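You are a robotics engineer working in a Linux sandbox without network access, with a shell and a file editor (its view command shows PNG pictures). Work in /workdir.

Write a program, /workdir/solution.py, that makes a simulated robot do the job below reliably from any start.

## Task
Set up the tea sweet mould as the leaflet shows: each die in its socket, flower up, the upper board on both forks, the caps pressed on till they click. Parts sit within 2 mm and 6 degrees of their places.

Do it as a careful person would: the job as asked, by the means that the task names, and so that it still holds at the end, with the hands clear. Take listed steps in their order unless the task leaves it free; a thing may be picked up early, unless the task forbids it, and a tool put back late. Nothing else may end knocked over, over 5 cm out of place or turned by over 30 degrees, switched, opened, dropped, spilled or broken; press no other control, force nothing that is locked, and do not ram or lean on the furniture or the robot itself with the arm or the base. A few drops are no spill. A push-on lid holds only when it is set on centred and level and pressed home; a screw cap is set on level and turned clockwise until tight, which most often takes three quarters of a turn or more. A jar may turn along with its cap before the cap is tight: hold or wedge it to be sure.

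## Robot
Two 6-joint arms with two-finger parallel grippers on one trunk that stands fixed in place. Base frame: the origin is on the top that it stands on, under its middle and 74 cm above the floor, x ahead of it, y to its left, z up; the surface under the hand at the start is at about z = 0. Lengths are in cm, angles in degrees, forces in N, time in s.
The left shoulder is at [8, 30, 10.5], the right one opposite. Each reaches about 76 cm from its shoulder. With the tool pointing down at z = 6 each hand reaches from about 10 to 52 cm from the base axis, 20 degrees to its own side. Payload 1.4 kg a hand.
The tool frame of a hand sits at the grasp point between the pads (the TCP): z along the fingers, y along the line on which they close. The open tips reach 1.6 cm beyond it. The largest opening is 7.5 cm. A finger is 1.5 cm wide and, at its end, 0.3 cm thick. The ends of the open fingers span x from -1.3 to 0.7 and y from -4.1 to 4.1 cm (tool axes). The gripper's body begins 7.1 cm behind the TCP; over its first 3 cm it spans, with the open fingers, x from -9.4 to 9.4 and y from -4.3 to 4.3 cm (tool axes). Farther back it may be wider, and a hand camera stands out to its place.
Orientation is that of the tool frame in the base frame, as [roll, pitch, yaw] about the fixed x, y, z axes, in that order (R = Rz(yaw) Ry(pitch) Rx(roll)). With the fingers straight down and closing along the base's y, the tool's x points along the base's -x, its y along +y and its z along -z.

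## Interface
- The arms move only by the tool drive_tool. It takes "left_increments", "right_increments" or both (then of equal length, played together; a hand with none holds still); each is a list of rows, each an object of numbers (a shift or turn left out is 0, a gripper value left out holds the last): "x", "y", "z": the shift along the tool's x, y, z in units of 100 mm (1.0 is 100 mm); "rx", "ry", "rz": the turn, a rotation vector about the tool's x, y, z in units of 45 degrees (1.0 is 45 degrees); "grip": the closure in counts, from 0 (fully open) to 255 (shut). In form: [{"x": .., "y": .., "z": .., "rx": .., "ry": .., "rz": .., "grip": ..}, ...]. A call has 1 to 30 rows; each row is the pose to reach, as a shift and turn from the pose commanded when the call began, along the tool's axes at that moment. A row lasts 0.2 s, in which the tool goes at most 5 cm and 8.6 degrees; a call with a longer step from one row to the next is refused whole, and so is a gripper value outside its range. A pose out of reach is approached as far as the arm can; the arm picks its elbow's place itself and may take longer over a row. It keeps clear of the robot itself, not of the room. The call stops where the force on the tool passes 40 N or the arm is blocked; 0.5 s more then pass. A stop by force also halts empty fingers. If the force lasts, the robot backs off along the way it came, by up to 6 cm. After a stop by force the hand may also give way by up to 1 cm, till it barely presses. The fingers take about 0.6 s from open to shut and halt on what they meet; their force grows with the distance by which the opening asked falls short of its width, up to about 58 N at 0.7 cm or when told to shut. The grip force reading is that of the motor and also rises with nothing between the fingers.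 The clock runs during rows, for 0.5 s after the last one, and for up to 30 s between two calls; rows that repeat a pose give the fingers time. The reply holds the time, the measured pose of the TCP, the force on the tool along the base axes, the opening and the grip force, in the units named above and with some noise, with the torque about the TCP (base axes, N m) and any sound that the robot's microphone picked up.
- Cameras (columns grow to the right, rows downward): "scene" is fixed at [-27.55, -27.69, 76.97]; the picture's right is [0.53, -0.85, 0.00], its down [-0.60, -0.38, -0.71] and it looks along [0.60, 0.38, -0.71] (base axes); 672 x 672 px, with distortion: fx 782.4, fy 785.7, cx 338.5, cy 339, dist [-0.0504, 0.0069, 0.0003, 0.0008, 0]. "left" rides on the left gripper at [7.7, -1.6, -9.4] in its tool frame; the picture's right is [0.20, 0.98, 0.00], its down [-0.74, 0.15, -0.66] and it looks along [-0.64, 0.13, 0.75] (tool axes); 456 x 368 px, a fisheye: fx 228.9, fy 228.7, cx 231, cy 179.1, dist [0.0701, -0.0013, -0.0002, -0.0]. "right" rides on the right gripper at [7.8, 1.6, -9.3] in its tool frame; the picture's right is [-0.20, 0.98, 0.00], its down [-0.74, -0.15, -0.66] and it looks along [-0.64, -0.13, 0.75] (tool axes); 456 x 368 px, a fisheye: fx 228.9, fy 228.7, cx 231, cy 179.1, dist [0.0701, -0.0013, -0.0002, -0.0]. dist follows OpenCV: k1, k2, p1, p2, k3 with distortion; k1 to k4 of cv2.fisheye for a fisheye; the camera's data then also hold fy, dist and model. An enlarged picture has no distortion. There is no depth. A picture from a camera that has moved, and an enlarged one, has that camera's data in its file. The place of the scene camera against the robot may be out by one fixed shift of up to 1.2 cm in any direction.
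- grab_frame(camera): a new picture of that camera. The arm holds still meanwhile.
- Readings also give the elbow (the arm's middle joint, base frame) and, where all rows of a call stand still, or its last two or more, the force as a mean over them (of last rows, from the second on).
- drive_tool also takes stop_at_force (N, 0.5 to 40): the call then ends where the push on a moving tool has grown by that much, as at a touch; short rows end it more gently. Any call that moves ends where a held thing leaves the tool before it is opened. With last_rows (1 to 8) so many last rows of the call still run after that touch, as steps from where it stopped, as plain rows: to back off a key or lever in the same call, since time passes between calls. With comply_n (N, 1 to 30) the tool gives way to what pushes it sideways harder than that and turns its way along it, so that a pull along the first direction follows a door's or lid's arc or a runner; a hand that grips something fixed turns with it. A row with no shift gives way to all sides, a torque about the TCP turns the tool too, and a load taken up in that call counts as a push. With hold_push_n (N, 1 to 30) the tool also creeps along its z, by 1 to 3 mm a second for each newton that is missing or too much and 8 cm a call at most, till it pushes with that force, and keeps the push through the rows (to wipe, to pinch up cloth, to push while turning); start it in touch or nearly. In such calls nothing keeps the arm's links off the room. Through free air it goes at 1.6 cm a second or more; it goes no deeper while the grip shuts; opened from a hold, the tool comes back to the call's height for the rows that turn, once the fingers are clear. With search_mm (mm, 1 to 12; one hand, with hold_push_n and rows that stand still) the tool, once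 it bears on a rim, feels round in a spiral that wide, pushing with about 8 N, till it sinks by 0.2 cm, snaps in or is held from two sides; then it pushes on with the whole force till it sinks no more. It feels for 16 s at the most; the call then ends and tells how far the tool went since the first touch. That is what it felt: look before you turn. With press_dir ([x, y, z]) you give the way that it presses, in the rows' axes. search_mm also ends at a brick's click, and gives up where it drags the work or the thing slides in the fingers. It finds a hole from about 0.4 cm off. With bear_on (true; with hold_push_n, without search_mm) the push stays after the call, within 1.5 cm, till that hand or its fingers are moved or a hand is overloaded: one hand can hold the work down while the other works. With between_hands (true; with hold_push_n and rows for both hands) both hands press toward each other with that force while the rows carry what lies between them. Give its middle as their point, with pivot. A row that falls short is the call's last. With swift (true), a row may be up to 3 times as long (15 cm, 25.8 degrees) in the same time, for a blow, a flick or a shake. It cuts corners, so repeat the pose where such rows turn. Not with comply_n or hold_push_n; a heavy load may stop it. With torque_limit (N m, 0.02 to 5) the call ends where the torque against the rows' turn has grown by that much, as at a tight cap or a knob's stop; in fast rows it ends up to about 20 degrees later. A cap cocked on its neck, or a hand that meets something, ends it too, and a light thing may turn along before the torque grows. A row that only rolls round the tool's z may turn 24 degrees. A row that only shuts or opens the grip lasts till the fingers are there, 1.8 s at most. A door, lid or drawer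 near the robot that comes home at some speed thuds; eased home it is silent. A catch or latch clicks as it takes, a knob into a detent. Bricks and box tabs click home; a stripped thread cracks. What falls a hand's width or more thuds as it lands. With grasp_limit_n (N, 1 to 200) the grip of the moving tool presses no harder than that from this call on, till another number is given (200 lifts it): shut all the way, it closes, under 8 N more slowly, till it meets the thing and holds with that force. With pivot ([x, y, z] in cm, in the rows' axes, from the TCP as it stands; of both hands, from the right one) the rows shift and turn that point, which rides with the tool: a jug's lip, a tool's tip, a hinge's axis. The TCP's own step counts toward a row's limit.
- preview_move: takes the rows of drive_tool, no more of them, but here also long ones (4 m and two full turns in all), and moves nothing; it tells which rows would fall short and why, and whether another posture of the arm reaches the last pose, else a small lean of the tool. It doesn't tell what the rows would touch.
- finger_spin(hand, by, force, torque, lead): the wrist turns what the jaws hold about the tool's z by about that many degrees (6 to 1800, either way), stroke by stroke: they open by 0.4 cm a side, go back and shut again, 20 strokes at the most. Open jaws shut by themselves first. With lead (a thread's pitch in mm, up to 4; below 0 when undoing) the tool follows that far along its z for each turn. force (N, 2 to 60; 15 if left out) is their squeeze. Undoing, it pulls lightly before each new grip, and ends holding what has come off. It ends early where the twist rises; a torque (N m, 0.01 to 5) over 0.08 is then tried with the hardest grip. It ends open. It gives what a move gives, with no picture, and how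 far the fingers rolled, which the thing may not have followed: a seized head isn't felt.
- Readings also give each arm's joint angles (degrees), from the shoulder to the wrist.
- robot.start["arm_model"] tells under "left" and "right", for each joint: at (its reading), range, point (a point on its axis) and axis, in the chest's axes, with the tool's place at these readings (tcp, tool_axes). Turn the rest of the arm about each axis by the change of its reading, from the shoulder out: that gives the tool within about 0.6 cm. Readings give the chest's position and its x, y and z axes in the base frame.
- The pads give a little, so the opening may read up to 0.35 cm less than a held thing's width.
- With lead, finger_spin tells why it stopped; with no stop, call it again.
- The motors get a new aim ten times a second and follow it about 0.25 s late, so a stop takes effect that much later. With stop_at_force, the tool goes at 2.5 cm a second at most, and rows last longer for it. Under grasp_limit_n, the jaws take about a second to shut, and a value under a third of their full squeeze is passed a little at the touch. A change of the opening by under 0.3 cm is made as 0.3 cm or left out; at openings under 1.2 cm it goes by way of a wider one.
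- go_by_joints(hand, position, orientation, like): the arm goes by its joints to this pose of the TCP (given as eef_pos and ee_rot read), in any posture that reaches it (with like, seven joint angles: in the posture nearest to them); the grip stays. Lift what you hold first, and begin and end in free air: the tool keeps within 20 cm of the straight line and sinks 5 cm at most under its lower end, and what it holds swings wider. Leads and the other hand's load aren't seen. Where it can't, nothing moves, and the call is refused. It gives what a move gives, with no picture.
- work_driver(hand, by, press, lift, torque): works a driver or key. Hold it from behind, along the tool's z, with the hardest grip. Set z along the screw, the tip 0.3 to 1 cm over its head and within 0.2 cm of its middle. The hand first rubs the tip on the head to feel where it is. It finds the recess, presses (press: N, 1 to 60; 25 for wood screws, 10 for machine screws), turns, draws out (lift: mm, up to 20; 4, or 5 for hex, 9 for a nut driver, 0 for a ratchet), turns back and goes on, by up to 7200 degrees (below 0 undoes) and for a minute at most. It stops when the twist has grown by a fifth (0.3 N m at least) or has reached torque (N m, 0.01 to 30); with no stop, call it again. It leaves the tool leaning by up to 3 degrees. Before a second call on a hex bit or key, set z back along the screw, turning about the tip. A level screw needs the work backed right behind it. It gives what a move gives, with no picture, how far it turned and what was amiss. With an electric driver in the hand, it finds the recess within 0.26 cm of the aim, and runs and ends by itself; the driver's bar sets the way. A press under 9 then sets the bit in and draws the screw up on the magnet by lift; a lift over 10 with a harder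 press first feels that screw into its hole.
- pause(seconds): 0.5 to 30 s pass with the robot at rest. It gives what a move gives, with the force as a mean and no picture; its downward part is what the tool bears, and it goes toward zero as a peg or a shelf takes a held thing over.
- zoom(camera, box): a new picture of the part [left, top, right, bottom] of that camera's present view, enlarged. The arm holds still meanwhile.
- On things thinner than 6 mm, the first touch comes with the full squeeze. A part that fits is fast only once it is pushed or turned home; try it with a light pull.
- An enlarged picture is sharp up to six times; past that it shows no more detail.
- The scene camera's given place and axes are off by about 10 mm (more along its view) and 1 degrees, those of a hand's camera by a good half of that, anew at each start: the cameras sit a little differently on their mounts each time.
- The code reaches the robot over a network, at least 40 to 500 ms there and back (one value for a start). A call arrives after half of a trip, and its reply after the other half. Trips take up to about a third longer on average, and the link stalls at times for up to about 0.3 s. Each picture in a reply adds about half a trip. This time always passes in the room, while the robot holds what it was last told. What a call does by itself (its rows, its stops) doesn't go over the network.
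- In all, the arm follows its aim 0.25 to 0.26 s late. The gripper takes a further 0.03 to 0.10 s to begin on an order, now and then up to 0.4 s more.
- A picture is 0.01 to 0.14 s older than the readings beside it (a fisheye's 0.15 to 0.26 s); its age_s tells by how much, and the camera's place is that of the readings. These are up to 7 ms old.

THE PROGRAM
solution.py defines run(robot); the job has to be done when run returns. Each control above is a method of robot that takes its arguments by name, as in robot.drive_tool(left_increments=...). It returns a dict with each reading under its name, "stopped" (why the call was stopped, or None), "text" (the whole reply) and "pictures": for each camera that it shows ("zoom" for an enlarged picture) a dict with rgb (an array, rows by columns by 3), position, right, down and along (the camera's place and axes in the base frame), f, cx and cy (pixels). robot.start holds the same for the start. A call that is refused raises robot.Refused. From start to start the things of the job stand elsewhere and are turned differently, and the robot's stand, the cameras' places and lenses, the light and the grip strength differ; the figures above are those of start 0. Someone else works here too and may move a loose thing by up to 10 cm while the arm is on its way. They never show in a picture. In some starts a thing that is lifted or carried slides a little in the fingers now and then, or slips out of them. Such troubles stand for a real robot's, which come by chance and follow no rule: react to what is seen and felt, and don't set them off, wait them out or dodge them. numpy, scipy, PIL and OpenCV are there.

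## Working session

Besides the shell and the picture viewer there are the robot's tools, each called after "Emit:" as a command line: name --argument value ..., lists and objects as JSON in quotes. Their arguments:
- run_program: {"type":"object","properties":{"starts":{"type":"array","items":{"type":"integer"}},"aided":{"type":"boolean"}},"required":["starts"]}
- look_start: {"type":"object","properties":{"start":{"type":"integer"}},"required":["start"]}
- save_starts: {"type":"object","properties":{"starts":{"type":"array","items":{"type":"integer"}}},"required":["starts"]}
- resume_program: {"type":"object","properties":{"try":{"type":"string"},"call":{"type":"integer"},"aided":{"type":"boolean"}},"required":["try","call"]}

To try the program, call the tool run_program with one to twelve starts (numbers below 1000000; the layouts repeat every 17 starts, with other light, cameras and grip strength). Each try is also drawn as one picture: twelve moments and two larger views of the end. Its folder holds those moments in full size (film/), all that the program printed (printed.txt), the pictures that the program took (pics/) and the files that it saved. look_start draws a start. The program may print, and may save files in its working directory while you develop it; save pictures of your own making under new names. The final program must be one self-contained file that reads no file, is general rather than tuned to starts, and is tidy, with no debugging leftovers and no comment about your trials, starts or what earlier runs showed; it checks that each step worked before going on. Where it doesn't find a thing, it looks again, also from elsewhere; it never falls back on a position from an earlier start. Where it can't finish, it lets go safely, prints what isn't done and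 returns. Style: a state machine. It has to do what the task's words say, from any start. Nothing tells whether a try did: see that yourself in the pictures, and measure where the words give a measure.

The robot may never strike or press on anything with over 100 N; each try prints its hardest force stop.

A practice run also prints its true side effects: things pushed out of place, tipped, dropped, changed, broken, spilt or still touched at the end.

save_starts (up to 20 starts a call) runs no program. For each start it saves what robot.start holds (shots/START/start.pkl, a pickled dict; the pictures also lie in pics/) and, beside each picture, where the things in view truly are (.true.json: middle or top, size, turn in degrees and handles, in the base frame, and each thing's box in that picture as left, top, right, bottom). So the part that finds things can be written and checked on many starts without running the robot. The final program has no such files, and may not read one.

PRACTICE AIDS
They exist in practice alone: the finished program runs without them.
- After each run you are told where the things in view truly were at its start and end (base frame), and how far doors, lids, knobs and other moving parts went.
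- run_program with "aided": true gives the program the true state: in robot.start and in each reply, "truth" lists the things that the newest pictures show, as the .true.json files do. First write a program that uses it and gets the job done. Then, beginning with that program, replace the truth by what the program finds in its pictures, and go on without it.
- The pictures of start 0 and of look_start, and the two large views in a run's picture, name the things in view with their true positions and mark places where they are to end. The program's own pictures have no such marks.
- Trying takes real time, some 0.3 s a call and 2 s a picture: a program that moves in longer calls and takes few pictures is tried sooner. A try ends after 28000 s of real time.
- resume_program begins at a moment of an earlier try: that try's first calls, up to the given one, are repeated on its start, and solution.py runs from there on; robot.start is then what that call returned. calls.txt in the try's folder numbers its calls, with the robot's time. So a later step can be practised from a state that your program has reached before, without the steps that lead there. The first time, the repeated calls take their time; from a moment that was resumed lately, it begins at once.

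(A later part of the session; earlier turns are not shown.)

```bash
cd /workdir && cat parts/e_world.py parts/f_plan.py
```

```text
# ---------------------------------------------------------------- seeing

GOOD_FIT, BAD_FIT = 0.55, 0.4
NEAR = 14
LEAST_AREA = {'white': 150, 'wood': 25, 'yellow': 2.0, 'red': 1.2}  # of a patch that may be a thing


def read_pose(reply, hand):
    return pose(reply[hand + '_eef_pos'], Rotation.from_euler('xyz', reply[hand + '_ee_rot'], True).as_matrix())


def level_doubt(T, shifts, degrees):
    """The doubt of a thing at T that may have slid and turned on a level surface."""
    return spread((shifts, shifts, 0.02), (0.1, 0.1, degrees), pose(rotation=T[:3, :3].T))


class Thing:
    def __init__(self, name, kind):
        self.name, self.kind, self.shape = name, kind, SHAPES[kind]
        self.known = False
        self.seat = None  # the place on the mould where it has been seen to sit
        self.clicked = False
        self.setbacks = 0


class View:
    """A camera's whole picture."""

    def __init__(self, camera, data):
        self.camera, self.frame, self.picture = camera, camera + ' camera', Picture(data)
        self.enlarged = []
        self.seen = set()


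class World:
    """What the robot knows of itself and the things, and the looking that keeps it up to date."""

    def __init__(self, robot):
        self.robot = robot
        self.belief, self.random = Belief(), np.random.default_rng(0)
        self.leaflet, self.lower = Thing('leaflet', 'leaflet'), Thing('lower board', 'lower')
        self.upper = Thing('upper board', 'upper')
        self.things = [self.leaflet, self.lower, self.upper]
        self.things += [Thing(f'{kind} die', kind) for kind in DIES]
        self.things += [Thing(f'{kind} {number}', kind) for kind in ('fork', 'cap') for number in (1, 2)]
        self.gap = {}
        self.puzzles = []  # spots where something showed that couldn't be told
        cameras = {name: Picture(data).pose for name, data in robot.start['pictures'].items()}
        self.belief.set('scene camera', cameras['scene'], spread((0.9, 0.9, 1.3), 0.9))
        for hand in HANDS:
            tool = read_pose(robot.start, hand)
            self.belief.add_arm(hand, solve_joints(hand, tool))
            self.belief.set(hand + ' camera', inv(tool) @ cameras[hand], spread(0.55, 0.4), hand)
        self.read(robot.start)

    def read(self, reply):
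        for hand in HANDS:
            self.belief.move(hand, solve_joints(hand, read_pose(reply, hand)))
            self.gap[hand] = reply[hand + '_finger_gap']

    def pose(self, thing):
        return self.belief.pose(thing.name)

    def travelled(self, thing, T):
        """How far the thing is, at most, from where it would be at T."""
        return norm(apply(self.pose(thing) - T, thing.shape.skin)).max()

    def holder(self, thing):
        parent = self.belief.parent.get(thing.name)
        return parent if thing.known and parent in HANDS else None

    def loose(self):
        return [thing for thing in self.things if thing.known and not thing.seat and not self.holder(thing)]

    def robot_bodies(self, hands=HANDS):
        bodies = [(MAST, np.eye(4))] + [(ARM_FOOT, pose(arm_base(hand))) for hand in HANDS]
        for hand in hands:
            links = self.belief.links(hand, self.belief.readings[hand])
            bodies += [*zip(LINKS, links), (gripper_body(round(self.gap[hand], 1)), links[-1])]
        return bodies

    def parts(self, thing):
        """The things that are seated on this one."""
        return [part for part in self.things if part.seat and thing is self.lower]

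    def look_of(self, thing):
        parts = [(part.shape, self.belief.pose(part.name, thing.name)) for part in self.parts(thing)]
        return Assembly(thing.shape, parts) if parts else thing.shape

    def blockers(self, frame=None, skip=None, hands=HANDS):
        """The solids of the robot and of the things, in a frame."""
        back = inv(self.belief.pose(frame))
        margin = 1.0 if frame == 'scene camera' else 0.1
        solids = [solid for body, T in self.robot_bodies(hands) for solid in place_solids(body.solids, back @ T, margin)]
        others = [thing for thing in self.things if thing not in (skip, *self.parts(skip))]
        return solids + self._solids(frame, others, -0.03)

    def _solids(self, frame, things, margin):
        return [solid for thing in things if thing.known and (self.lower.known or not thing.seat)
                for solid in place_solids(thing.shape.solids, self.belief.pose(thing.name, frame), margin)]

    def grab(self, camera):
        return View(camera, self.robot.grab_frame(camera=camera)['pictures'][camera])

    def enlarge(self, view, points):
        """A list with an enlarged picture of these points of the camera's frame; empty if they are out of view."""
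        pixels, size = view.picture.pixels(points), view.picture.size
        pixels = pixels[view.picture.shows(pixels, -10)]
        if not len(pixels):
            return []
        half = np.clip(0.6 * np.ptp(pixels, axis=0).max() + 6, size[0] / 12, size[1] / 2)
        middle = np.clip((pixels.min(0) + pixels.max(0)) / 2, half, size - half)
        reply = self.robot.zoom(camera=view.camera, box=[int(v) for v in np.r_[middle - half, middle + half]])
        return [Picture(reply['pictures']['zoom'], view.picture.table_colour)]

    def see_fingers(self, hand):
        """Finds where the hand's camera sits, from the fingers in its picture."""
        view, shape = self.grab(hand), fingers_shape(self.gap[hand])
        guess = self.belief.pose(hand, view.frame)
        pictures = [view.picture] + self.enlarge(view, apply(guess, shape.edges[:, 0]))
        fit = Fit(shape, pictures, guess, self.belief.doubt(hand, view.frame)).search(0.25).refine()
        note('fingers', hand, fit=fit)  # dev
        if fit.quality > GOOD_FIT:
            self.belief.measure(hand, view.frame, fit, spread(0.02, 1.0))
        return fit.quality > GOOD_FIT

    def track(self, thing, view, closely=False):
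        """Corrects the belief by what the view shows of a known thing.

        Gives True if it is seen, False if it should show but doesn't, and None if the view can't tell.
        """
        name, shape, belief = thing.name, self.look_of(thing), self.belief
        guess, doubt = belief.pose(name, view.frame), belief.doubt(name, view.frame)
        blockers = self.blockers(view.frame, thing)
        alike = [other for other in self.things if other is not thing and other.shape.colour == shape.colour]
        backdrop = self._solids(view.frame, alike, 0.05)
        points = shape.visible(guess, blockers)[0]
        if view.picture.shows(view.picture.pixels(points)).sum() * shape.spacing < 1.8 * shape.radius:
            return None
        pictures = (self.enlarge(view, points) if closely else view.enlarged) + [view.picture]

        setting = blockers, backdrop, 0.0 if shape.colour == 'yellow' else 0.5
        fit = Fit(shape, pictures, guess, doubt + spread(0.05, 6 / shape.radius), *setting)
        if np.trace(doubt[:3, :3]) + np.trace(doubt[3:, 3:]) * shape.radius ** 2 / 3 > 0.35 ** 2:
            fit.search(0.4)
        fit.refine()
        if fit.quality < GOOD_FIT + 0.1 or belief.surprise(name, view.frame, fit) > 4.5:
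            if not closely and not view.enlarged:
                return self.track(thing, view, closely=True)
            if belief.parent[name]:
                moved = spread(0.5, 25 / shape.radius + 3, pose(shape.middle))
            else:
                moved = level_doubt(self.pose(thing), 0.8, 40 / shape.radius)
            wider = Fit(shape, pictures, guess, fit.doubt + moved, *setting).search(0.4).refine()
            note('  first', name, view.camera, fit=fit)  # dev
            fit = wider if wider.quality > fit.quality - 0.02 else fit
            if fit.quality > GOOD_FIT and belief.surprise(name, view.frame, fit) > 4.5:
                note('  MOVED', name, belief.surprise(name, view.frame, fit))  # dev
                belief.loosen(name, moved)
        note('track', name, view.camera, belief.surprise(name, view.frame, fit), fit=fit)  # dev
        if fit.quality < GOOD_FIT:
            plain = fit.sharpness * shape.radius > 18 and fit.expected > 3 * shape.radius
            return False if plain and fit.quality < BAD_FIT else None
        belief.measure(name, view.frame, fit, spread(0.5, 3) * (thing is self.leaflet))
        view.seen.add(thing)
        return True

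    def scan(self, view, near=None):
        """Checks the loose things that the view shows, and looks in it for the others; if asked, near a spot only."""
        for thing in sorted(self.loose(), key=lambda thing: thing is not self.lower):
            if thing in view.seen or near is not None and (
                    thing is self.leaflet or norm(apply(self.pose(thing), thing.shape.skin) - near).min() > NEAR):
                continue
            if self.track(thing, view) is False and thing is not self.leaflet:
                note('  GONE', thing.name)  # dev
                thing.known = False
        for colour in LEAST_AREA:
            if (colour == 'white') == self.leaflet.known:
                continue
            tried = np.zeros(view.picture.size[::-1], bool)
            for _ in range(12):
                unseen = [thing for thing in self.things if thing.shape.colour == colour
                          and not (thing in view.seen or thing.seat or self.holder(thing))]
                pixels = self._strange_patch(view, colour, tried, near) if unseen else None
                if pixels is None:
                    break
                if not self._identify(view, unseen, pixels):
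                    tried[pixels[:, 1], pixels[:, 0]] = True

    def _strange_patch(self, view, colour, tried, near):
        """The pixels of the largest patch of a colour that no known thing accounts for."""
        picture, camera = view.picture, self.belief.pose(view.frame)
        mask = cv2.morphologyEx((picture.maps[colour] > 0.5).astype(np.uint8), cv2.MORPH_CLOSE, np.ones((3, 3)))
        pixels = np.argwhere(mask & ~tried)[:, ::-1]
        rays = picture.rays(pixels)
        distance = camera[2, 3] / np.maximum(-rays @ camera[2, :3], 0.2)
        points = rays * distance[:, None]
        x, y, _ = apply(camera, points).T
        keep = picture.shows(pixels) & (x > -8) & (np.hypot(x - 6, abs(y) - 30) < (110 if colour == 'white' else 78))
        if near is not None:
            keep &= np.hypot(x - near[0], y - near[1]) < NEAR
        same = [thing for thing in self.things if thing.shape.colour in (colour, 'white', 'red')]
        bodies = self.robot_bodies() if colour == 'white' else []
        if colour == 'yellow' and self.lower.known:
            bodies.append((BRASS_AND_LABEL, self.pose(self.lower)))
        solids = self._solids(view.frame, same, 0.5)
        solids += [solid for body, T in bodies for solid in place_solids(body.solids, inv(camera) @ T, 0.5)]
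        keep[keep] = ~hidden(points[keep], np.zeros(3), solids)
        area = np.zeros(mask.shape)
        area[pixels[keep, 1], pixels[keep, 0]] = (distance[keep] / picture.focal[0]) ** 2
        mask = cv2.morphologyEx((area > 0).astype(np.uint8), cv2.MORPH_OPEN, np.ones((5, 5)))
        labels = cv2.connectedComponents(mask)[1]
        areas = np.bincount(labels.ravel(), (area * mask).ravel())
        return np.argwhere(labels == areas.argmax())[:, ::-1] if areas.max() > LEAST_AREA[colour] else None

    def _identify(self, view, unseen, pixels):
        """Tries each kind of thing of its colour on a patch, and takes in the one that fits if it is unseen."""
        camera, colour, random = self.belief.pose(view.frame), unseen[0].shape.colour, self.random
        small = colour in ('yellow', 'red')
        seeds = random.choice(pixels, 200 if small else 900)
        rays = view.picture.rays(seeds + random.normal(size=seeds.shape) * 0.25 * pixels.std(0)) @ camera[:3, :3].T
        rays /= np.maximum(-rays[:, 2:], 0.1)
        spots = camera[:3, 3] + rays * (camera[2, 3] - 2)
        pictures = [view.picture]
        if colour != 'white':
            pictures = self.enlarge(view, apply(inv(camera), spots + 1.5 * unit(random.normal(size=spots.shape))))
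            pictures += [] if small and pictures else [view.picture]
        blockers = self.blockers(view.frame)
        backdrop = self._solids(view.frame, [thing for thing in self.things if thing.shape.colour == colour], 0.05)
        missing = {thing.kind for thing in unseen if not thing.known}
        kinds = {thing.kind: self.look_of(thing) for thing in self.things if thing.shape.colour == colour}
        levels = self._levels(camera[:3, 3], np.median(rays, 0))
        upright = [(kind, np.eye(4)) for kind in kinds]
        otherwise = [(kind, shift(z=level) @ rest) for kind in kinds if kind in missing
                     for level in levels for rest in SHAPES[kind].rests[0 if level else 1:]]
        results = []
        for ways in (upright, otherwise):
            for kind, rest in ways:
                shape = kinds[kind]
                for T in rough_poses(shape, rest, pictures[-1], camera, rays):
                    self.belief.set('candidate', T, level_doubt(T, 0.2 + shape.radius / 15, 30 / shape.radius + 1))
                    guess = self.belief.pose('candidate', view.frame)
                    height_doubt = T[2, :3] @ self.belief.doubt('candidate', view.frame)[:3, :3] @ T[2, :3]
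                    sight = np.r_[inv(guess)[:3, 3] / camera[2, 3], 0, 0, 0]
                    doubt = self.belief.doubt('candidate') + spread(0.1, 1.0) + height_doubt * np.outer(sight, sight)
                    fit = Fit(shape, pictures, guess, doubt, blockers, backdrop, 0.4 * (colour == 'wood'))
                    results.append((fit.search(2 * shape.spacing, 500).refine(), kind, T))
            if not results:
                return False
            fit, kind, T = max(results, key=lambda result: result[0].quality)
            if fit.quality > 0.8:
                break
        rival = max((other.quality for other, name, _ in results if name != kind), default=0)
        note('identify', kind, view.camera, 'rival', rival, T[:3, 3], yaw_of(T) / DEG, tilt_of(T) / DEG, fit=fit)  # dev
        found = camera @ fit.pose
        distances = {thing: norm(self.pose(thing)[:2, 3] - found[:2, 3]) if thing.known else 3
                     for thing in unseen if thing.kind == kind and (fit.quality > 0.8 or not thing.known)}
        if fit.quality < max(GOOD_FIT + 0.1 * small, rival + 0.05) or fit.expected < 2.2 * fit.shape.radius \
                or min(distances.values(), default=NEAR) >= NEAR:
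            self.puzzles.append(np.median(spots, 0))
            return False
        thing = min(distances, key=distances.get)
        T = pose(np.r_[found[:2, 3], T[2, 3]]) @ turn('z', yaw_of(found @ inv(T))) @ pose(rotation=T[:3, :3])
        self.belief.set(thing.name, T, level_doubt(T, 5, 20) + (spread(0.5, 3) if thing is self.leaflet else 0))
        self.belief.measure(thing.name, view.frame, fit)
        thing.known = True
        view.seen.add(thing)
        return True

    def _levels(self, eye, ray):
        """The heights of the surfaces that a thing seen along a ray may lie on. The ray falls by 1."""
        levels = [0.0]
        for board in self.things:
            if board.known and board.shape.colour == 'wood' and not self.holder(board):
                T = self.pose(board)
                top = T[2, 3] + board.shape.height
                spot = apply(inv(T), eye + ray * (eye[2] - top - 1.3))
                if (abs(spot[:2]) < board.shape.outline.max(0) + 1.5).all():
                    levels += [top, SOCKET_FLOOR] if board is self.lower else [top]
        return levels


# ---------------------------------------------------------------- planning

HOVER = 4.5  # the hand comes down on a thing, and leaves it, over this height
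ROOMY = 2.2  # clearance that is enough on the way


def box_distance(points, half, rounding):
    x, y, z = np.moveaxis(abs(points) - half + (rounding, rounding, 0), -1, 0)
    side = np.hypot(np.maximum(x, 0), np.maximum(y, 0)) + np.minimum(np.maximum(x, y), 0) - rounding
    return np.hypot(np.maximum(side, 0), np.maximum(z, 0)) + np.minimum(np.maximum(side, z), 0)


def finger_balls():
    """Balls (x, y, z, radius) that stand for the shut fingers but their very ends, with a margin."""
    levels, *sides = np.array(FINGER_ROOM).T
    balls = []
    for z in (1.0, 0.3, -0.5, -1.5, -2.6, -3.7, -5.2):
        x0, x1, _, thick = (np.interp(z, levels, side) for side in sides)
        for x in np.linspace(x0 + thick / 2, x1 - thick / 2, math.ceil((x1 - x0) / (0.5 + thick * 0.7)) + 1):
            balls += [(x, y, z, thick / 2 + 0.07 * (1 - z)) for y in (-thick / 2, thick / 2)]
    return np.array(balls)


FINGER_BALLS = finger_balls()
HAND_BALLS = np.array([(x, y, -7.8, 2.2) for x in (-8, -4.5, -1) for y in (-2.8, 0, 2.8)]
                      + [(-4.4, 0, z, 3.9) for z in (-11, -14.5, -18)]
                      + [(1.5, 0, -12, 2.0), (4.5, -0.5, -11.5, 2.4), (8.1, -1.6, -10.7, 2.4)])  # the left hand's
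LINK_BALLS = (np.array([(0, 0, 15, 5.0), (0, 0, 21, 5.5), (0, 0, 27, 6.0)]),
              np.array([(-6, 0, z, 5.2) for z in (2, 8, 14, 19, 24.5)]),
              np.array([(-6.2, 0, 7.2, 5.0), (-3.5, 0, 2, 5.0)]))


def joint_room(hand, q):
    """The least angle that is left to a joint's limit, or to the stretched arm; below 0 if out of reach."""
    low, high = joint_limits(hand)
    low[2] = 30 * DEG
    low[0], high[0] = max(low[0], -135 * DEG), min(high[0], 135 * DEG)
    return np.nan_to_num(np.minimum(q - low, high - q).min(-1), nan=-1)


class Space:
    """The room in which one arm moves."""

    def __init__(self, world, hand, skip=None, other_arm=True):
        self.belief, self.hand, self.gap, self.random = world.belief, hand, world.gap[hand], world.random
        bodies = [(*pair, 0) for pair in world.robot_bodies([other for other in HANDS if other != hand and other_arm])]
        if not world.leaflet.known:
            bodies.append((LEAFLET_ROOM, np.eye(4), 0))
        self.load = np.zeros((0, 4))
        self.caution = max(1 - 0.12 * skip.setbacks, 0.7) if skip else 1  # scales the room that is left round the hand
        for thing in world.things:
            if thing is skip or not thing.known:
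                continue
            if world.holder(thing) == hand:
                self.load = np.pad(apply(self.belief.pose(thing.name, hand), thing.shape.skin), ((0, 0), (0, 1)))
            else:
                doubt = math.sqrt(self.belief.doubt(thing.name, hand).diagonal()[:3].max())
                bodies.append((thing.shape, world.pose(thing), 0 if skip else np.clip(1.5 * doubt - 0.8, 0, 3)))
        self.boxes = [(T @ frame, half + margin, rounding + margin)
                      for body, T, margin in bodies for frame, half, rounding in body.boxes]

    def distance(self, points):
        """From each point to the nearest obstacle, up to 11."""
        result = np.full(points.shape[:-1], 11.0)
        x, y, z = np.moveaxis(points, -1, 0).astype(np.float32)
        for T, half, rounding in self.boxes:
            reach = abs(T[:3, :3]) @ half + 11
            near = (z < T[2, 3] + reach[2]) & (abs(x - T[0, 3]) < reach[0]) & (abs(y - T[1, 3]) < reach[1])
            result[near] = np.minimum(result[near], box_distance(apply(inv(T), points[near]), half, rounding))
        return result

    def clearance(self, q, gaps=None):
        """For each row of joint readings, how clear the arm and its load are of everything."""
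        links = self.belief.links(self.hand, q)
        balls = np.vstack([FINGER_BALLS, HAND_BALLS * (1, SIDE[self.hand], 1, self.caution), self.load])
        points = apply(links[-1], balls[:, :3])
        opening = links[-1][:, :3, 1] * np.reshape(self.gap if gaps is None else gaps, (-1, 1)) / 2
        points[:, :len(FINGER_BALLS)] += np.sign(FINGER_BALLS[:, 1:2]) * opening[:, None]
        frame, half, _ = LINKS[0].boxes[0]
        own = (box_distance(apply(inv(links[0] @ frame), points), half, 1.5) - balls[:, 3]).min(1)
        points = np.hstack([points] + [apply(T, link[:, :3]) for T, link in zip(links, LINK_BALLS)])
        radii = np.vstack([balls, *LINK_BALLS])[:, 3]
        return np.minimum(own, (np.minimum(self.distance(points), points[..., 2]) - radii).min(1))

    def effort(self, tools, gaps, lifts, lenient=False):
        """How awkward each tool pose is to reach, along with the poses shifted from it by the lifts."""
        stages = [self.belief.joints(self.hand, pose(lift) @ tools) for lift in [np.zeros(3), *lifts]]
        room = np.min([joint_room(self.hand, q) for q in stages], 0)
        tilt = np.arccos(np.clip(-tools[:, 2, 2], -1, 1))
        good = (room > (0 if lenient else 4 * DEG)) & (tilt < 65 * DEG) & (abs(tools[:, 2, 1]) < 0.55)
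        clear = np.full(len(tools), ROOMY)
        for q in (stages[0], stages[-1]):
            for chunk in np.array_split(np.flatnonzero(good), good.sum() // 2000 + 1):
                clear[chunk] = np.minimum(clear[chunk], self.clearance(q[chunk], gaps[chunk]))
            good &= clear > (-0.15 if lenient else 0.15)
        cost = (tilt / (30 * DEG)) ** 2 + 8 * abs(tools[:, 2, 1]) + 3 * ramp(room, 18 * DEG, 4 * DEG) ** 2 \
            + 4 * ramp(clear, 0.75, 0.15) ** 2 + 0.1 * stages[0][:, 5] ** 2 + ramp(stages[0][:, 2], 80 * DEG, 30 * DEG)
        return np.where(good, cost, np.inf)

    def route(self, goal):
        """Joint readings to pass on the way to the goal, or None."""
        ends = np.array([self.belief.readings[self.hand], goal])
        scale = np.array([40, 40, 35, 25, 18, 10])  # roughly how far each joint moves the hand
        snug = np.minimum(self.clearance(ends), ROOMY) - 0.15
        care = 1.0

        def free(q):
            needed = (snug + 0.1 * care ** 2 * norm((q[:, None] - ends) * scale)).min(1)
            return self.clearance(q) > np.minimum(needed, care * ROOMY)

        def passable(a, b):
            return free(np.linspace(a, b, int(norm((b - a) * scale) / 0.7) + 2)).all()

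        if passable(*ends):
            return ends
        random = self.random
        for count, care in ((300, 1.0), (900, 1.0), (900, 0.6)):
            share = np.clip(random.uniform(-0.5, 1.5, (count, 1)), 0, 1)
            nodes = ends[0] + share * (ends[1] - ends[0]) \
                + (random.normal(size=(count, 6)) - (0, 1, 0.5, 0, 0, 0)) / scale * random.uniform(1, 4, (count, 1)) ** 2
            raised = random.uniform((-40, 35, 10, -10), (20, 110, 85, 10), (count // 10, 4)) * DEG
            nodes[:4 * len(raised), 1:5] = np.tile(raised, (4, 1))
            nodes = nodes[joint_room(self.hand, nodes) > 2 * DEG]
            nodes = np.vstack([ends, nodes[free(nodes)]])
            lengths = norm((nodes[:, None] - nodes) * scale) ** 1.1 + 3
            checked = {}
            for _ in range(count // 2):
                total, before = dijkstra(lengths, indices=1, return_predecessors=True)
                if np.isinf(total[0]):
                    break
                path = [0]
                while path[-1] != 1:
                    path.append(before[path[-1]])
                for a, b in zip(path, path[1:]):
                    if (a, b) not in checked:
                        checked[a, b] = passable(nodes[a], nodes[b])
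                    if not checked[a, b]:
                        lengths[a, b] = lengths[b, a] = np.inf
                        lengths[max(a, b)] += 0.5
                if all(checked[step] for step in zip(path, path[1:])):
                    return nodes[path]
        return None

    def viewpoints(self, points, solids, distance, slope):
        """Joint readings, the best first, at which the camera sees the points from about this distance and slope."""
        low, high = joint_limits(self.hand)
        target = points.mean(0)
        q = self.random.uniform(low, high, (40000, 6)) * (0.35, 0.7, 1, 1, 0.6, 0.95)
        q[:, 0] += math.atan2(*(target - arm_base(self.hand))[1::-1])
        q = q[(joint_room(self.hand, q) > 5 * DEG) & (abs(q[:, 1:4].sum(1) - 160 * DEG) < 50 * DEG)]
        cameras = self.belief.links(self.hand, q)[-1] @ self.belief.value[self.hand + ' camera']
        sight = target - cameras[:, :3, 3]
        aim = (cameras[:, :3, :3] @ unit((0, -0.4, 1)) * unit(sight)).sum(1)
        cost = 40 * (1 - aim) + abs(norm(sight) - distance) / 6 + 3 * abs(np.arcsin(-unit(sight)[:, 2]) - slope) \
            + 0.3 * norm(q - self.belief.readings[self.hand])
        best = np.argsort(cost)[:250]
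        best = best[(self.clearance(q[best]) > ROOMY + 1.5) & (aim[best] > 0.9)][:40]
        shown = np.array([1 - hidden(points, eye, solids).mean() for eye in cameras[best, :3, 3]])
        return q[best[np.argsort(cost[best] - 8 * shown)]]
```

```bash
cd /workdir && cat parts/g_arm.py parts/h_moves.py
```

```text
# ---------------------------------------------------------------- moving

LAG = np.array([0.17, 0.3, 0.32, 0.22, 0.26, 0.25]) * DEG  # by which friction holds a joint behind its command
STIFFNESS = np.array([80, 80, 80, 10, 10, 10]) * 100  # of the joints, in N cm a radian
MOST_LEAD = np.array([1, 2, 2, 4, 4, 3]) * DEG


class Setback(Exception):
    """A step didn't work out."""


class Arm:
    def __init__(self, world, hand):
        self.world, self.belief, self.hand = world, world.belief, hand
        self.command = read_pose(world.robot.start, hand)
        self.side = np.zeros(6)  # the way in which each joint was last driven
        self.heard = ''
        self.adrift = True  # whether the robot's commanded pose may differ from ours

    @property
    def q(self):
        return self.belief.readings[self.hand]

    @property
    def tool(self):
        return self.belief.pose(self.hand)

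    def _send(self, commands, gaps=None, **options):
        rows = []
        for i, command in enumerate(commands):
            step = twist(inv(self.command) @ command) / np.repeat((10, 45 * DEG), 3)
            rows.append(dict(zip(('x', 'y', 'z', 'rx', 'ry', 'rz'), map(float, step))))
            if gaps is not None:
                rows[-1]['grip'] = round(255 * float(np.clip(1 - gaps[i] / OPEN, 0, 1)))
        reply = self.world.robot.drive_tool(**{self.hand + '_increments': rows}, **options)
        self.world.read(reply)
        self.heard += str(reply.get('heard', ''))
        if reply['stopped'] or any('out of reach' in key for key in reply):
            self.command, self.adrift = read_pose(reply, self.hand), True
            raise Setback(reply['stopped'] or 'a pose was out of reach')
        self.command = commands[-1]

    def anchor(self):
        """Makes the pose that the robot holds for commanded agree with ours again. Needs free air."""
        angles = Rotation.from_matrix(self.command[:3, :3]).as_euler('xyz', True)
        try:
            self.world.read(self.world.robot.go_by_joints(
                hand=self.hand, position=self.command[:3, 3].tolist(), orientation=angles.tolist()))
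            self.adrift = False
        except self.world.robot.Refused:
            self.command = tool_pose(self.hand, self.q + LAG * self.side)

    def follow(self, path, pace, keep_lead=False):
        """Passes the joint readings of the path, by at most the pace in a row, allowing for friction.

        With keep_lead the command stays as far ahead as load and friction hold the arm back now.
        """
        path = np.vstack([np.linspace(a, b, 12) for a, b in zip(path, path[1:])])
        tools = tool_pose(self.hand, path)
        steps = np.maximum(norm(np.diff(tools[:, :3, 3], axis=0)), 30 * norm(rotvec(inv(tools[:-1]) @ tools[1:])))
        way = np.r_[0, np.cumsum(steps + 1e-9)]
        time = np.linspace(0, 1, math.ceil(1.5 * way[-1] / pace) + 2)
        share = time - np.sin(2 * math.pi * time) / (4 * math.pi)
        path = np.array([np.interp(share * way[-1], way, angles) for angles in path.T]).T
        lead = np.clip(solve_joints(self.hand, self.command) - path[0] - LAG * self.side, -MOST_LEAD, MOST_LEAD)
        commands = []
        for before, q, done in zip(path, path[1:], share[1:]):
            self.side = np.clip(self.side + (q - before) / (0.04 * DEG), -1, 1)
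            commands.append(tool_pose(self.hand, q + LAG * self.side + lead * (1 if keep_lead else 1 - done)))
        commands.append(commands[-1])
        for start in range(0, len(commands), 24):
            self._send(commands[start:start + 24])

    def travel(self, goal, pace=3.8):
        """Goes round the obstacles to these joint readings."""
        if not joint_room(self.hand, goal) > 0:
            raise Setback('a pose is out of reach')
        if abs(goal - self.q).max() > 1.5 * DEG:
            path = Space(self.world, self.hand).route(goal)
            if path is None:
                raise Setback('no way is free')
            note('travel', self.hand, len(path), goal / DEG)  # dev
            self.follow(path, pace)
        if self.adrift:
            self.anchor()

    def glide(self, tool, pace=1.0, keep_lead=True):
        """Takes the tool straight to a true pose."""
        start = self.tool
        path = self.belief.joints(self.hand, np.array([blend(start, tool, share) for share in np.linspace(0, 1, 6)]))
        if np.isnan(path).any():
            raise Setback('a pose is out of reach')
        low, high = joint_limits(self.hand)
        self.follow(np.clip(path - path[0] + self.q, low + DEG, high - DEG), pace, keep_lead)

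    def lift(self, height, pace=1.0):
        """Takes the tool straight up, and eases off whatever it has leant on."""
        self.glide(shift(z=height) @ self.tool, pace, keep_lead=False)

    def push(self, point, forces):
        """Leans on a point with these forces, one in a row, and eases off again."""
        forces = np.vstack([np.linspace(0, forces[0], 5)[1:], forces, np.linspace(forces[-1], 0, 5)[1:]])
        torques = np.c_[forces, np.cross(point, forces)] @ joint_twists(self.hand, self.q)
        low, high = joint_limits(self.hand)
        q = solve_joints(self.hand, self.command) + torques / STIFFNESS
        self._send(tool_pose(self.hand, np.clip(q, low + DEG / 2, high - DEG / 2)))

    def grip(self, *gaps):
        """Takes the fingers through these openings, one in a row."""
        self._send([self.command] * (len(gaps) + 1), [*gaps, gaps[-1]])


# ---------------------------------------------------------------- choosing moves

STEPS = dict.fromkeys(DIES, 2) | {'fork': 3, 'upper': 4, 'cap': 5}  # as the leaflet numbers them


class Seat:
    """A part's place on the lower board, and the shifts by which the part comes in."""

    def __init__(self, name, kind, place, way, leeway=0.3):
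        self.name, self.kind, self.place, self.way, self.leeway = name, kind, place, np.array(way, float), leeway

    def misplacement(self, T):
        """How a part at T, in the lower board's frame, is off this place."""
        options = inv(self.place) @ T @ SHAPES[self.kind].symmetries
        return options[np.trace(options, axis1=1, axis2=2).argmax()]

    def foot_shifts(self, T):
        foot = ring(SHAPES[self.kind].outline, 0)
        return apply(self.misplacement(T), foot) - foot

    def misfit(self, T):
        """Under 1 if the part sits in this place."""
        off = twist(self.misplacement(T))
        return max(*abs(off[:3]) / self.leeway, norm(off[3:]) / (12 * DEG), self.foot_shifts(T)[:, 2].max() / 0.36)


SEATS = [Seat(f'{kind} die', kind, shift(die[1], 0, SOCKET_FLOOR), [(0, 0, 4.5), (0, 0, 1.45)])
         for kind, die in DIES.items()]
SEATS.append(Seat('upper board', 'upper', shift(z=UPPER_Z), [(0, 0, 5.2), (0, 0, 3.95), (0, 0, 2.7)]))
for end_name, end_turn in (('diamond', turn('z', 0)), ('round', turn('z', math.pi))):
    SEATS.append(Seat(f'fork by the {end_name} die', 'fork', end_turn @ shift(FORK_X, 0, BOARD_TOP),
                      [(0.4, 0, 6.6), (0.4, 0, 5.5), (0.03, 0, 0.8)], (0.14, 0.3, 0.25)))
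    SEATS.append(Seat(f'cap by the {end_name} die', 'cap', end_turn @ shift(POST_X, 0, CAP_Z),
                      [(0, 0, 3.0), (0, 0, 1.45)]))

PICK_SPARE, RELEASE_SPARE = 1.8, 0.9  # by how much the fingers open wider than a thing
REGRASP_COST = 6.0


class Move:
    """One pick and place: to a seat, or to a pose on the table from where the thing is gripped anew."""

    def __init__(self, cost, thing, hand, grasp, width, target):
        self.cost, self.thing, self.hand, self.grasp, self.width, self.target = cost, thing, hand, grasp, width, target


def table_spots(thing, now, space):
    """Poses, clear of everything, at which a thing that is now at this pose may be set down."""
    random, rests = space.random, thing.shape.rests[:2 if tilt_of(now) > 60 * DEG else 1]
    poses = []
    for _ in range(1500):
        x, y, yaw = random.uniform((14, -46, 0), (44, 46, 2 * math.pi))
        T = flat_pose(x, y * random.choice((0.4, 1)), yaw) @ rests[random.integers(len(rests))]
        if space.distance(apply(T, thing.shape.skin)).min() > 3:
            poses.append(T)
            if len(poses) == 60 * len(rests):
                break
    return poses


def plan_move(world, thing, seats, direct=True, regrasp=False):
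    """The easiest first move that takes a thing toward one of the seats. Setbacks make the choice vary."""
    shape, now = thing.shape, world.pose(thing)
    tools, widths, costs = (np.array(column) for column in zip(*shape.grasps))
    grasps = shape.symmetries[:, None] @ tools
    spaces = [Space(world, hand, thing, other_arm=False) for hand in HANDS]

    def efforts(T, spare, lifts=(HOVER * UP,)):
        """By hand, symmetry and grasp."""
        gaps = np.tile(np.minimum(widths + spare, OPEN), len(grasps))
        return np.array([space.effort((T @ grasps).reshape(-1, 4, 4), gaps, lifts).reshape(grasps.shape[:2])
                         for space in spaces])

    goals = [world.pose(world.lower) @ seat.place for seat in seats]
    targets = list(seats)
    onward = np.array([1.5 * efforts(T, RELEASE_SPARE, seat.way[::-1] @ T[:3, :3].T).min(1)
                       for T, seat in zip(goals, seats)]) + costs
    if regrasp:
        spots = table_spots(thing, now, spaces[0])
        at_spot = np.array([efforts(T, PICK_SPARE).min(1) for T in spots]).reshape(-1, *onward.shape[1:])
        targets += spots
        for _ in range(3):
            rest_of_way = (at_spot + onward.min(0)).min((1, 2), keepdims=True)
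            onward = np.vstack([onward[:len(seats)], at_spot + costs + rest_of_way + REGRASP_COST])
    if not direct:
        onward[:len(seats)] = np.inf
    picks = efforts(now, PICK_SPARE)
    total = picks + max(thing.setbacks - 1, 0) * world.random.uniform(0, 2, picks.shape) + onward[:, :, None]
    target, hand, symmetry, grasp = np.unravel_index(total.argmin(), total.shape)
    return Move(total.min(), thing, HANDS[hand], grasps[symmetry, grasp], widths[grasp], targets[target])
```

```bash
cd /workdir && cat parts/i_job.py; cat dev/hooks.py; cat dev/ed.py
```

```text
# ---------------------------------------------------------------- the job

MOST_SETBACKS = 14
SEARCH_SPOTS = ((38, 0), (18, 14), (18, -14), (48, 32), (48, -32), (22, 46), (22, -46), (58, 12), (58, -12),
                (4, 14), (4, -14), (64, 36), (64, -36), (44, 56), (44, -56), (4, 52), (4, -52))


def parked(hand):
    return np.array([60 * SIDE[hand], -22, 98, 80, 0, 0]) * DEG


class Job:
    """The state machine. Each state is a method that does one step, checks it and returns the next state."""

    def __init__(self, robot):
        self.world = World(robot)
        self.belief, self.lower = self.world.belief, self.world.lower
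        self.arms = {hand: Arm(self.world, hand) for hand in HANDS}
        self.move = None
        self.setbacks = 0
        self.after_setback = self.prepare
        self.checked_step = STEPS['fork']  # the mould is inspected before any step of the leaflet after this one

    def run(self):
        state = self.prepare
        while state and self.setbacks < MOST_SETBACKS + 4:
            note('STATE', state.__name__)  # dev
            try:
                state = state()
            except (Setback, self.world.robot.Refused) as trouble:
                note('SETBACK', trouble)  # dev
                self.setbacks += 1
                if self.setbacks == MOST_SETBACKS:
                    print(f'Giving up: {trouble}.')
                state = self.recover
        for seat in self.open_seats():
            print(f'Not done: the {seat.name} is not in its place.')

    # states

    def prepare(self):
        """Swings the arms out of the way and finds where their cameras sit."""
        for hand, arm in self.arms.items():
            raised = arm.q - np.array([0, 14, 0, 0, 0, 0]) * DEG
            aside = parked(hand) - np.array([10 * SIDE[hand] * (self.setbacks % 5), 0, 0, 0, 0, 0]) * DEG
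            arm.follow([arm.q, raised, np.r_[arm.q[0], aside[1:]], aside], 3.8)
            arm.anchor()
            arm.grip(4.0)
            if not self.world.see_fingers(hand):
                raise Setback(f'the {hand} fingers don\'t show')
            arm.grip(OPEN)
        self.after_setback = self.survey
        return self.survey

    def survey(self):
        """Finds all things, and lets both hands see the lower board from far and near."""
        self.find([self.world.leaflet, self.lower])
        board = apply(self.world.pose(self.lower), self.lower.shape.skin)
        for hand in HANDS:
            for distance, slope in ((38, 50), (24, 70)):
                self.look_from(hand, board, distance, slope, self.lower)
                self.world.scan(self.world.grab(hand))
        self.find(self.world.things)
        self.after_setback = self.choose
        return self.choose

    def inspect(self):
        """Looks at both halves of the mould, to see whether it and all that is on it still sit in their places."""
        world = self.world
        self.find(world.things)
        covered = DIES if world.upper.seat else ()
        for end in (-1, 1):
            points = apply(world.pose(self.lower), np.linspace((end * 2, 0, 10), (end * 19, 0, 10), 6))
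            view = world.grab(self.look_at(points, 22, 60))
            view.enlarged = world.enlarge(view, apply(inv(self.belief.pose(view.frame)), points - 6 * UP))
            if not world.track(self.lower, view):
                self.lose(self.lower)
                raise Setback('the lower board has moved')
            for thing in world.things:
                if self.on_mould(thing) and thing.kind not in covered and end * self.on_board(thing)[0, 3] > -1:
                    self.judge(thing, world.track(thing, view, closely=thing is not world.upper))
        self.checked_step = max(self.step(), STEPS['fork'])
        return self.choose

    def choose(self):
        """Picks the next move: first for what lies loose on the mould, then the easiest of the leaflet's step."""
        world, step = self.world, self.step()
        self.move = None
        if step > self.checked_step:
            return self.inspect
        if not self.open_seats() or any(thing.clicked for thing in world.things) and step < STEPS['cap']:
            return self.finish
        self.find(world.things)
        wanted = [thing for thing in world.loose() if STEPS.get(thing.kind) == step]
        strays = [thing for thing in world.things if self.on_mould(thing)
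                  and (not thing.seat or thing is world.upper and step < STEPS['upper'])]

        def plan(thing, regrasp=False):
            seats = [seat for seat in SEATS if seat.kind == thing.kind and seat in self.open_seats() + [thing.seat]]
            return plan_move(world, thing, seats, thing in wanted, regrasp)

        for things in (strays, wanted):
            for move in sorted(map(plan, things), key=lambda move: move.cost):
                move = move if move.cost < REGRASP_COST + 4 else plan(move.thing, regrasp=True)
                note('PLAN', move.thing.name, move.hand, move.cost, getattr(move.target, 'name', 'table'), 180 - tilt_of(self.world.pose(move.thing) @ move.grasp) / DEG)  # dev
                if np.isfinite(move.cost):
                    self.move = move
                    return self.approach
                move.thing.setbacks += 1
        raise Setback(f'the {wanted[0].name} can\'t be reached')

    def approach(self):
        """Brings the open fingers over the thing, looks whether all is still as planned, and comes down."""
        world, arm, thing = self.world, self.arm, self.move.thing
        planned = world.pose(thing)
        self.make_way(arm.hand)
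        arm.grip(self.move.width + PICK_SPARE)
        arm.travel(self.belief.joints(arm.hand, self.over_thing(HOVER)))
        view = world.grab(arm.hand)
        thing.known = bool(world.track(thing, view, closely=True))
        world.puzzles = []
        world.scan(view, planned[:3, 3])
        if not thing.known or world.travelled(thing, planned) > 2:
            world.puzzles.append(planned[:3, 3])
            raise Setback(f'the {thing.name} is not where it was')
        arm.glide(self.over_thing(HOVER - 1))
        if not world.track(thing, world.grab(arm.hand), closely=True):
            self.lose(thing)
            raise Setback(f'the {thing.name} is not where it was')
        tools = self.over_thing(0)[None]
        if np.isinf(Space(world, arm.hand, thing).effort(tools, np.array([world.gap[arm.hand]]), [], True)[0]):
            raise Setback(f'there is no room to grip the {thing.name}')
        arm.glide(tools[0])
        return self.take

    def take(self):
        """Grips the thing, lifts it and sees how it sits in the fingers."""
        world, arm, thing, width = self.world, self.arm, self.move.thing, self.move.width
        if world.track(thing, world.grab(arm.hand)) is False:
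            self.lose(thing)
            raise Setback(f'the {thing.name} is not between the fingers')
        for _ in range(3):
            note('grasp error', tw(inv(self.over_thing(0)) @ arm.tool))  # dev
            if norm(self.over_thing(0)[:3, 3] - arm.tool[:3, 3]) < 0.12:
                break
            arm.glide(self.over_thing(0))
        arm.grip(width + 0.6, width, width - 0.6, 0)
        note('gap', world.gap[arm.hand], width)  # dev
        if abs(world.gap[arm.hand] - width) > 0.6:
            self.lose(thing)
            raise Setback(f'the fingers missed the {thing.name}')
        thing.seat = None
        self.belief.attach(thing.name, arm.hand, spread(0.2, 3, pose(thing.shape.middle)))
        arm.lift(HOVER)
        if not world.track(thing, world.grab(arm.hand), closely=True):
            raise Setback(f'the {thing.name} doesn\'t show in the fingers')
        note('in hand', tw(self.belief.pose(thing.name, arm.hand) @ self.move.grasp))  # dev
        return self.carry if isinstance(self.move.target, Seat) else self.set_down

    def carry(self):
        """Takes the thing over its seat."""
        arm, thing, seat = self.arm, self.move.thing, self.move.target
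        T = self.world.pose(self.lower) @ seat.place
        lifts = seat.way[::-1] @ T[:3, :3].T
        goal = self.easiest(T @ thing.shape.symmetries, lifts)
        arm.travel(self.belief.joints(arm.hand, pose(lifts[-1]) @ goal @ self.belief.pose(arm.hand, thing.name)), 2.8)
        self.watch()
        return self.insert

    def insert(self):
        """Lines the thing up by sight and lowers it. Where it catches, a light circling push helps it in."""
        arm, thing, seat = self.arm, self.move.thing, self.move.target
        arm.heard = ''
        first = 1
        for _ in range(4):
            if all(self.align(offset) for offset in seat.way[first:]):
                arm.glide(self.tool_for(-0.25 * UP), 0.4)
                self.watch()
                note('INSERTED', seat.name, tw(seat.misplacement(self.on_board(thing))))  # dev
                if self.height() > 0.25:
                    arm.push(self.world.pose(thing)[:3, 3], np.tile(ring(polygon(8, 2.0), -5), (2, 1)))
                    self.watch()
                    note('WIGGLED', seat.name, tw(seat.misplacement(self.on_board(thing))))  # dev
                if self.height() < 0.3:
                    return self.press if thing.kind == 'cap' else self.release
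            first = max(1, np.count_nonzero(seat.way[:, 2] > self.height() + 0.2) - 1)
            arm.lift(max(seat.way[first, 2] - self.height(), 0.5))
        raise Setback(f'the {seat.name} doesn\'t go in')

    def press(self):
        """Presses the cap straight down, harder and harder, until it clicks."""
        arm, thing = self.arm, self.move.thing
        for force in (14, 20, 26, 31, 35):
            arm.push(self.world.pose(thing)[:3, 3], np.linspace(0.6, 1, 5)[[0, 1, 2, 3, 4, 4, 4, 2, 0], None] * force * -UP)
            note('PRESSED', force, arm.heard)  # dev
            if 'snap' in arm.heard or 'click' in arm.heard:
                thing.clicked = True
                return self.release
        raise Setback(f'the {self.move.target.name} doesn\'t click')

    def release(self):
        """Lets go, and sees whether the thing stays in its place."""
        thing, seat = self.move.thing, self.move.target
        self.let_go(self.lower.name)
        self.judge(thing, self.watch())
        if thing.seat is not seat:
            raise Setback(f'the {seat.name} is not in its place')
        return self.choose

    def set_down(self):
        """Puts the thing on the table and finds it there anew."""
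        world, arm, thing = self.world, self.arm, self.move.thing
        goal = self.easiest(self.move.target @ thing.shape.symmetries, [HOVER * UP])
        for height in (HOVER, 0.5, -0.15):
            tool = shift(z=height) @ goal @ self.belief.pose(arm.hand, thing.name)
            if height == HOVER:
                arm.travel(self.belief.joints(arm.hand, tool), 2.8)
                world.track(thing, world.grab(arm.hand), closely=True)
            else:
                arm.glide(tool, 0.7)
        self.let_go(None)
        self.lose(thing)
        world.scan(world.grab(arm.hand), goal[:3, 3])
        return self.choose if self.setbacks < MOST_SETBACKS else self.finish

    def recover(self):
        """Frees the hand after a setback. What it still holds goes back on the table."""
        if self.move:
            world, arm, thing = self.world, self.arm, self.move.thing
            thing.setbacks += 1
            world.read(world.robot.pause(seconds=1.5))
            held = world.holder(thing)
            if held or arm.adrift or self.on_mould(thing):
                self.checked_step = 0
            if held and world.gap[arm.hand] < 1:
                self.lose(thing)
            elif held and not (thing.clicked or 'snap' in arm.heard):
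                arm.heard = ''
                self.rise()
                spots = np.array(table_spots(thing, world.pose(thing), Space(world, arm.hand, thing))).reshape(-1, 1, 4, 4)
                self.move.target = self.easiest((spots @ thing.shape.symmetries).reshape(-1, 4, 4), [HOVER * UP])
                return self.set_down
            elif held:
                thing.clicked = thing.kind == 'cap'
                self.let_go(self.lower.name)
            arm.grip(world.gap[arm.hand] + 0.6)
            move, self.move = self.move, None
            self.rise(self.arms[move.hand])
            arm.grip(OPEN)
        return self.after_setback if self.setbacks < MOST_SETBACKS else self.finish

    def finish(self):
        """Takes both hands clear."""
        self.make_way(None)

    # what the states share

    @property
    def arm(self):
        return self.arms[self.move.hand]

    def open_seats(self):
        return [seat for seat in SEATS if all(thing.seat is not seat for thing in self.world.things)]

    def step(self):
        return min((STEPS[seat.kind] for seat in self.open_seats()), default=math.inf)

    def on_board(self, thing):
        return self.belief.pose(thing.name, self.lower.name)

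    def on_mould(self, thing):
        if not thing.known or thing.kind not in STEPS:
            return False
        points = apply(self.on_board(thing), thing.shape.skin)
        return ((abs(points[:, :2]) < self.lower.shape.outline.max(0) - 0.3).all(1) & (points[:, 2] > BOARD_TOP)).any()

    def judge(self, thing, seen):
        """Notes in which seat, if any, a thing sits that has just been looked for."""
        if seen is False and not thing.clicked:
            self.lose(thing)
            return
        T = self.on_board(thing)
        seat = min((seat for seat in SEATS if seat.kind == thing.kind), key=lambda seat: seat.misfit(T))
        note('JUDGED', seat.name, seen, seat.misfit(T), tw(seat.misplacement(T)))  # dev
        sits = thing.clicked if thing.kind == 'cap' else seat.misfit(T) < (1.4 if thing.seat else 1)
        thing.seat = seat if sits else None
        if sits:
            play = np.array([0.25 if thing.kind == 'fork' else 0.05, 0.05, 0.01, 0.001, 0.001, 0.06 / thing.shape.radius])
            off = seat.misplacement(T)
            turned = inv(seat.place @ off) @ T
            self.belief.set(thing.name, seat.place @ from_twist(np.clip(twist(off), -play, play)) @ turned,
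                            spread(play[:3], play[3:] / DEG), self.lower.name)

    def lose(self, thing):
        """Forgets where a thing is. The search for it begins where it was."""
        self.world.puzzles = [self.world.pose(thing)[:3, 3]]
        thing.known, thing.seat = False, None

    def make_way(self, hand):
        """Parks the arms other than this one."""
        for other in HANDS:
            if other != hand:
                self.arms[other].travel(parked(other))

    def rise(self, arm=None):
        arm = arm or self.arm
        for _ in range(2):
            if Space(self.world, arm.hand).clearance(arm.q[None])[0] < 1.5 or arm.tool[2, 3] < 7:
                arm.lift(3)

    def look_from(self, hand, points, distance, slope, thing=None):
        self.make_way(hand)
        space = Space(self.world, hand)
        blockers = self.world.blockers(None, thing, [other for other in HANDS if other != hand])
        for q in space.viewpoints(points, blockers, distance, slope * DEG)[:3]:
            path = space.route(q)
            if path is not None:
                self.arms[hand].follow(path, 3.8)
                return True
        return False

    def look_at(self, points, distance, slope):
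        """Brings the nearer hand's camera to the points, else the other's, and tells which."""
        for hand in HANDS[::1 if points[:, 1].mean() > 0 else -1]:
            if self.look_from(hand, points, distance, slope):
                break
        return hand

    def find(self, things):
        """Looks, from more and more places, until these things are known."""
        world = self.world
        spots = world.puzzles[:2] + [None] + list(SEARCH_SPOTS)
        for _ in range(30):
            if all(thing.known for thing in things):
                world.puzzles = []
                return
            if not spots:
                break
            spot, world.puzzles = spots.pop(0), []
            if spot is None:
                self.make_way(None)
                world.scan(world.grab('scene'))
                spots = world.puzzles[:4] + spots
            else:
                hand = self.look_at(np.r_[spot[:2], 2][None], 28, world.random.uniform(50, 75))
                world.scan(world.grab(hand))
        raise Setback('not everything is to be found')

    def over_thing(self, height):
        """The tool's pose at this height over the planned grasp."""
        tool = self.world.pose(self.move.thing) @ self.move.grasp
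        return pose(height * unit(UP - tool[:3, 1] * tool[2, 1])) @ tool

    def easiest(self, poses, lifts):
        """Of these poses of the held thing, the one that the hand reaches best."""
        hand, thing = self.move.hand, self.move.thing
        gaps = np.full(len(poses), self.move.width + 0.5)
        effort = Space(self.world, hand, thing).effort(poses @ self.belief.pose(hand, thing.name), gaps, lifts, True)
        if not np.isfinite(effort).any():
            raise Setback(f'the {thing.name} sits badly in the fingers')
        return poses[effort.argmin()]

    def let_go(self, support):
        """Opens the fingers a little and takes the hand up."""
        arm, thing = self.arm, self.move.thing
        gap = self.world.gap[arm.hand]
        self.belief.attach(thing.name, support, spread(0.2, 8 / thing.shape.radius))
        arm.grip(gap + 0.2, gap + RELEASE_SPARE, gap + RELEASE_SPARE)
        arm.heard = ''
        arm.lift(3, 0.8)

    def watch(self):
        """Looks at the mould and at the thing in work, and tells whether that shows."""
        world, thing, view = self.world, self.move.thing, self.world.grab(self.arm.hand)
        middle = apply(self.belief.pose(thing.name, view.frame), thing.shape.middle)
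        view.enlarged = world.enlarge(view, middle + 4.2 * np.r_[np.eye(3), -np.eye(3)])
        if world.track(self.lower, view) is False:
            raise Setback('the lower board is not where it was')
        self.belief.loosen(thing.name, spread(0.02, 1 / thing.shape.radius))
        return world.track(thing, view)

    def height(self):
        """Of the thing in work over its seat."""
        return self.move.target.misplacement(self.on_board(self.move.thing))[2, 3]

    def tool_for(self, offset):
        """The tool's pose that holds the thing at this shift from its seat."""
        seat = self.move.target
        place = self.world.pose(self.lower) @ seat.place
        return place @ pose(offset) @ inv(place @ seat.misplacement(self.on_board(self.move.thing))) @ self.arm.tool

    def align(self, offset):
        """Brings the thing to this shift from its seat, by sight. Gives False if it catches on the mould."""
        def error():
            return norm((self.move.target.foot_shifts(self.on_board(self.move.thing)) - offset) * (1, 1, 0.3)).max()

        board = self.world.pose(self.lower)
        for look in range(4):
            for nudge in range(4):
                self.arm.glide(self.tool_for(offset), 0.7)
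                note('  nudge', error(), tw(inv(pose(offset)) @ self.move.target.misplacement(self.on_board(self.move.thing))))  # dev
                if error() < 0.08:
                    break
                if nudge and self.height() > offset[2] + 0.5:
                    return False
            self.watch()
            note('align', error(), tw(inv(pose(offset)) @ self.move.target.misplacement(self.on_board(self.move.thing))))  # dev
            if self.world.travelled(self.lower, board) > 1:
                return False
            if error() < 0.1 + 0.02 * look:
                break
        return True


def run(robot):
    Job(robot).run()


# ---- development hooks
import pickle, time, traceback, os
DEV = dict(n=0, t=0.0, log=[], lines=[], fits=[], job=None, t0=time.time())
def tw(T): x = twist(T); return np.r_[x[:3] * 10, x[3:] / DEG]
def _fmt(a):
    if isinstance(a, np.ndarray): return '[' + ' '.join('%.1f' % v for v in a.ravel()) + ']'
    if isinstance(a, (float, np.floating)): return '%.2f' % a
    return str(a)
def note(*a, fit=None):
    s = '%d %.0fs ' % (DEV['n'], DEV['t']) + ' '.join(map(_fmt, a))
    if fit is not None:
        s += ' F%d q%.2f p%.2f e%.0f s%.0f ' % (len(DEV['fits']), fit.quality, fit.paint, fit.expected, fit.sharpness) + _fmt(tw(from_twist(fit.offset)))
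        X, _, _, k = fit._edges()
        DEV['fits'].append([(p.call, p.pixels(X).astype(np.float32), k.astype(np.int8)) for p in fit.pictures])
        DEV.setdefault('refit', []).append(dict(line=s, kind=next((n for n, v in SHAPES.items() if v is fit.shape), None), parts=[(next(n for n, v in SHAPES.items() if v is a), b) for a, b in getattr(fit.shape, 'parts', [])[1:]], lenience=fit.lenience, guess=fit.guess, doubt=fit.doubt, pose=fit.pose, error=fit.error,
            blockers=[b.astype(np.float32) for b in fit.blockers], backdrop=[b.astype(np.float32) for b in fit.backdrop], calls=[p.call for p in fit.pictures], table=fit.pictures[0].table_colour))
    if a[0] == 'STATE':
        w = DEV['job'].world
        DEV.setdefault('states', []).append((DEV['n'], a[1], {t.name: w.pose(t) for t in w.things if t.known}))
        if a[1] == STOP_AT: raise SystemExit
    DEV['lines'].append(s)
_init = Picture.__init__
def _pinit(self, data, *a): _init(self, data, *a); self.call = data.get('call')
Picture.__init__ = _pinit
class _Rec:
    def __init__(s, r): s.r = r; s.start = r.start; s.Refused = r.Refused; s.keep('start', {}, r.start)
    def keep(s, name, k, r):
        for c, p in r.get('pictures', {}).items(): p['call'] = '%03d_%s' % (DEV['n'], c)
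        DEV['t'] = r.get('time', DEV['t'])
        DEV['log'].append((name, k, {**r, 'pictures': {c: {a: b for a, b in p.items() if a != 'rgb'} for c, p in r.get('pictures', {}).items()}}))
    def __getattr__(s, name):
        def f(**k):
            try: r = getattr(s.r, name)(**k)
            except s.Refused as e:
                DEV['n'] += 1; DEV['log'].append((name, k, str(e))); raise
            DEV['n'] += 1; s.keep(name, k, r)
            odd = {a: b for a, b in r.items() if not a.startswith(('left_', 'right_', 'chest', 'taken')) and 'joints allow' not in a and 'times; it' not in a and a not in ('text', 'time', 'pictures', 'truth') and b is not None}
            if odd: note('REPLY', odd)
            return r
        return f
def run(robot):
    try:
        DEV['job'] = Job(_Rec(robot)); DEV['job'].run()
    except SystemExit: pass
    except Exception:
        note('CRASH', traceback.format_exc()); raise
    finally:
        note('END', 'cpu', time.process_time(), 'wall', time.time() - DEV['t0'])
        open('notes.txt', 'w').write('\n'.join(DEV['lines']) + '\n')
        pickle.dump({k: DEV.get(k) for k in ('log', 'fits', 'states', 'refit')}, open('log.pkl', 'wb'))
def sub(p,a,b):
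    import glob
    p=glob.glob('/workdir/parts/'+p+'*')[0]; s=open(p).read(); assert s.count(a)>=1,('missing',a); open(p,'w').write(s.replace(a,b))
def between(p,a,b,new):
    import glob
    p=glob.glob('/workdir/parts/'+p+'*')[0]; s=open(p).read(); i=s.index(a); j=s.index(b,i+1) if b else len(s); open(p,'w').write(s[:i]+new+s[j:])
```

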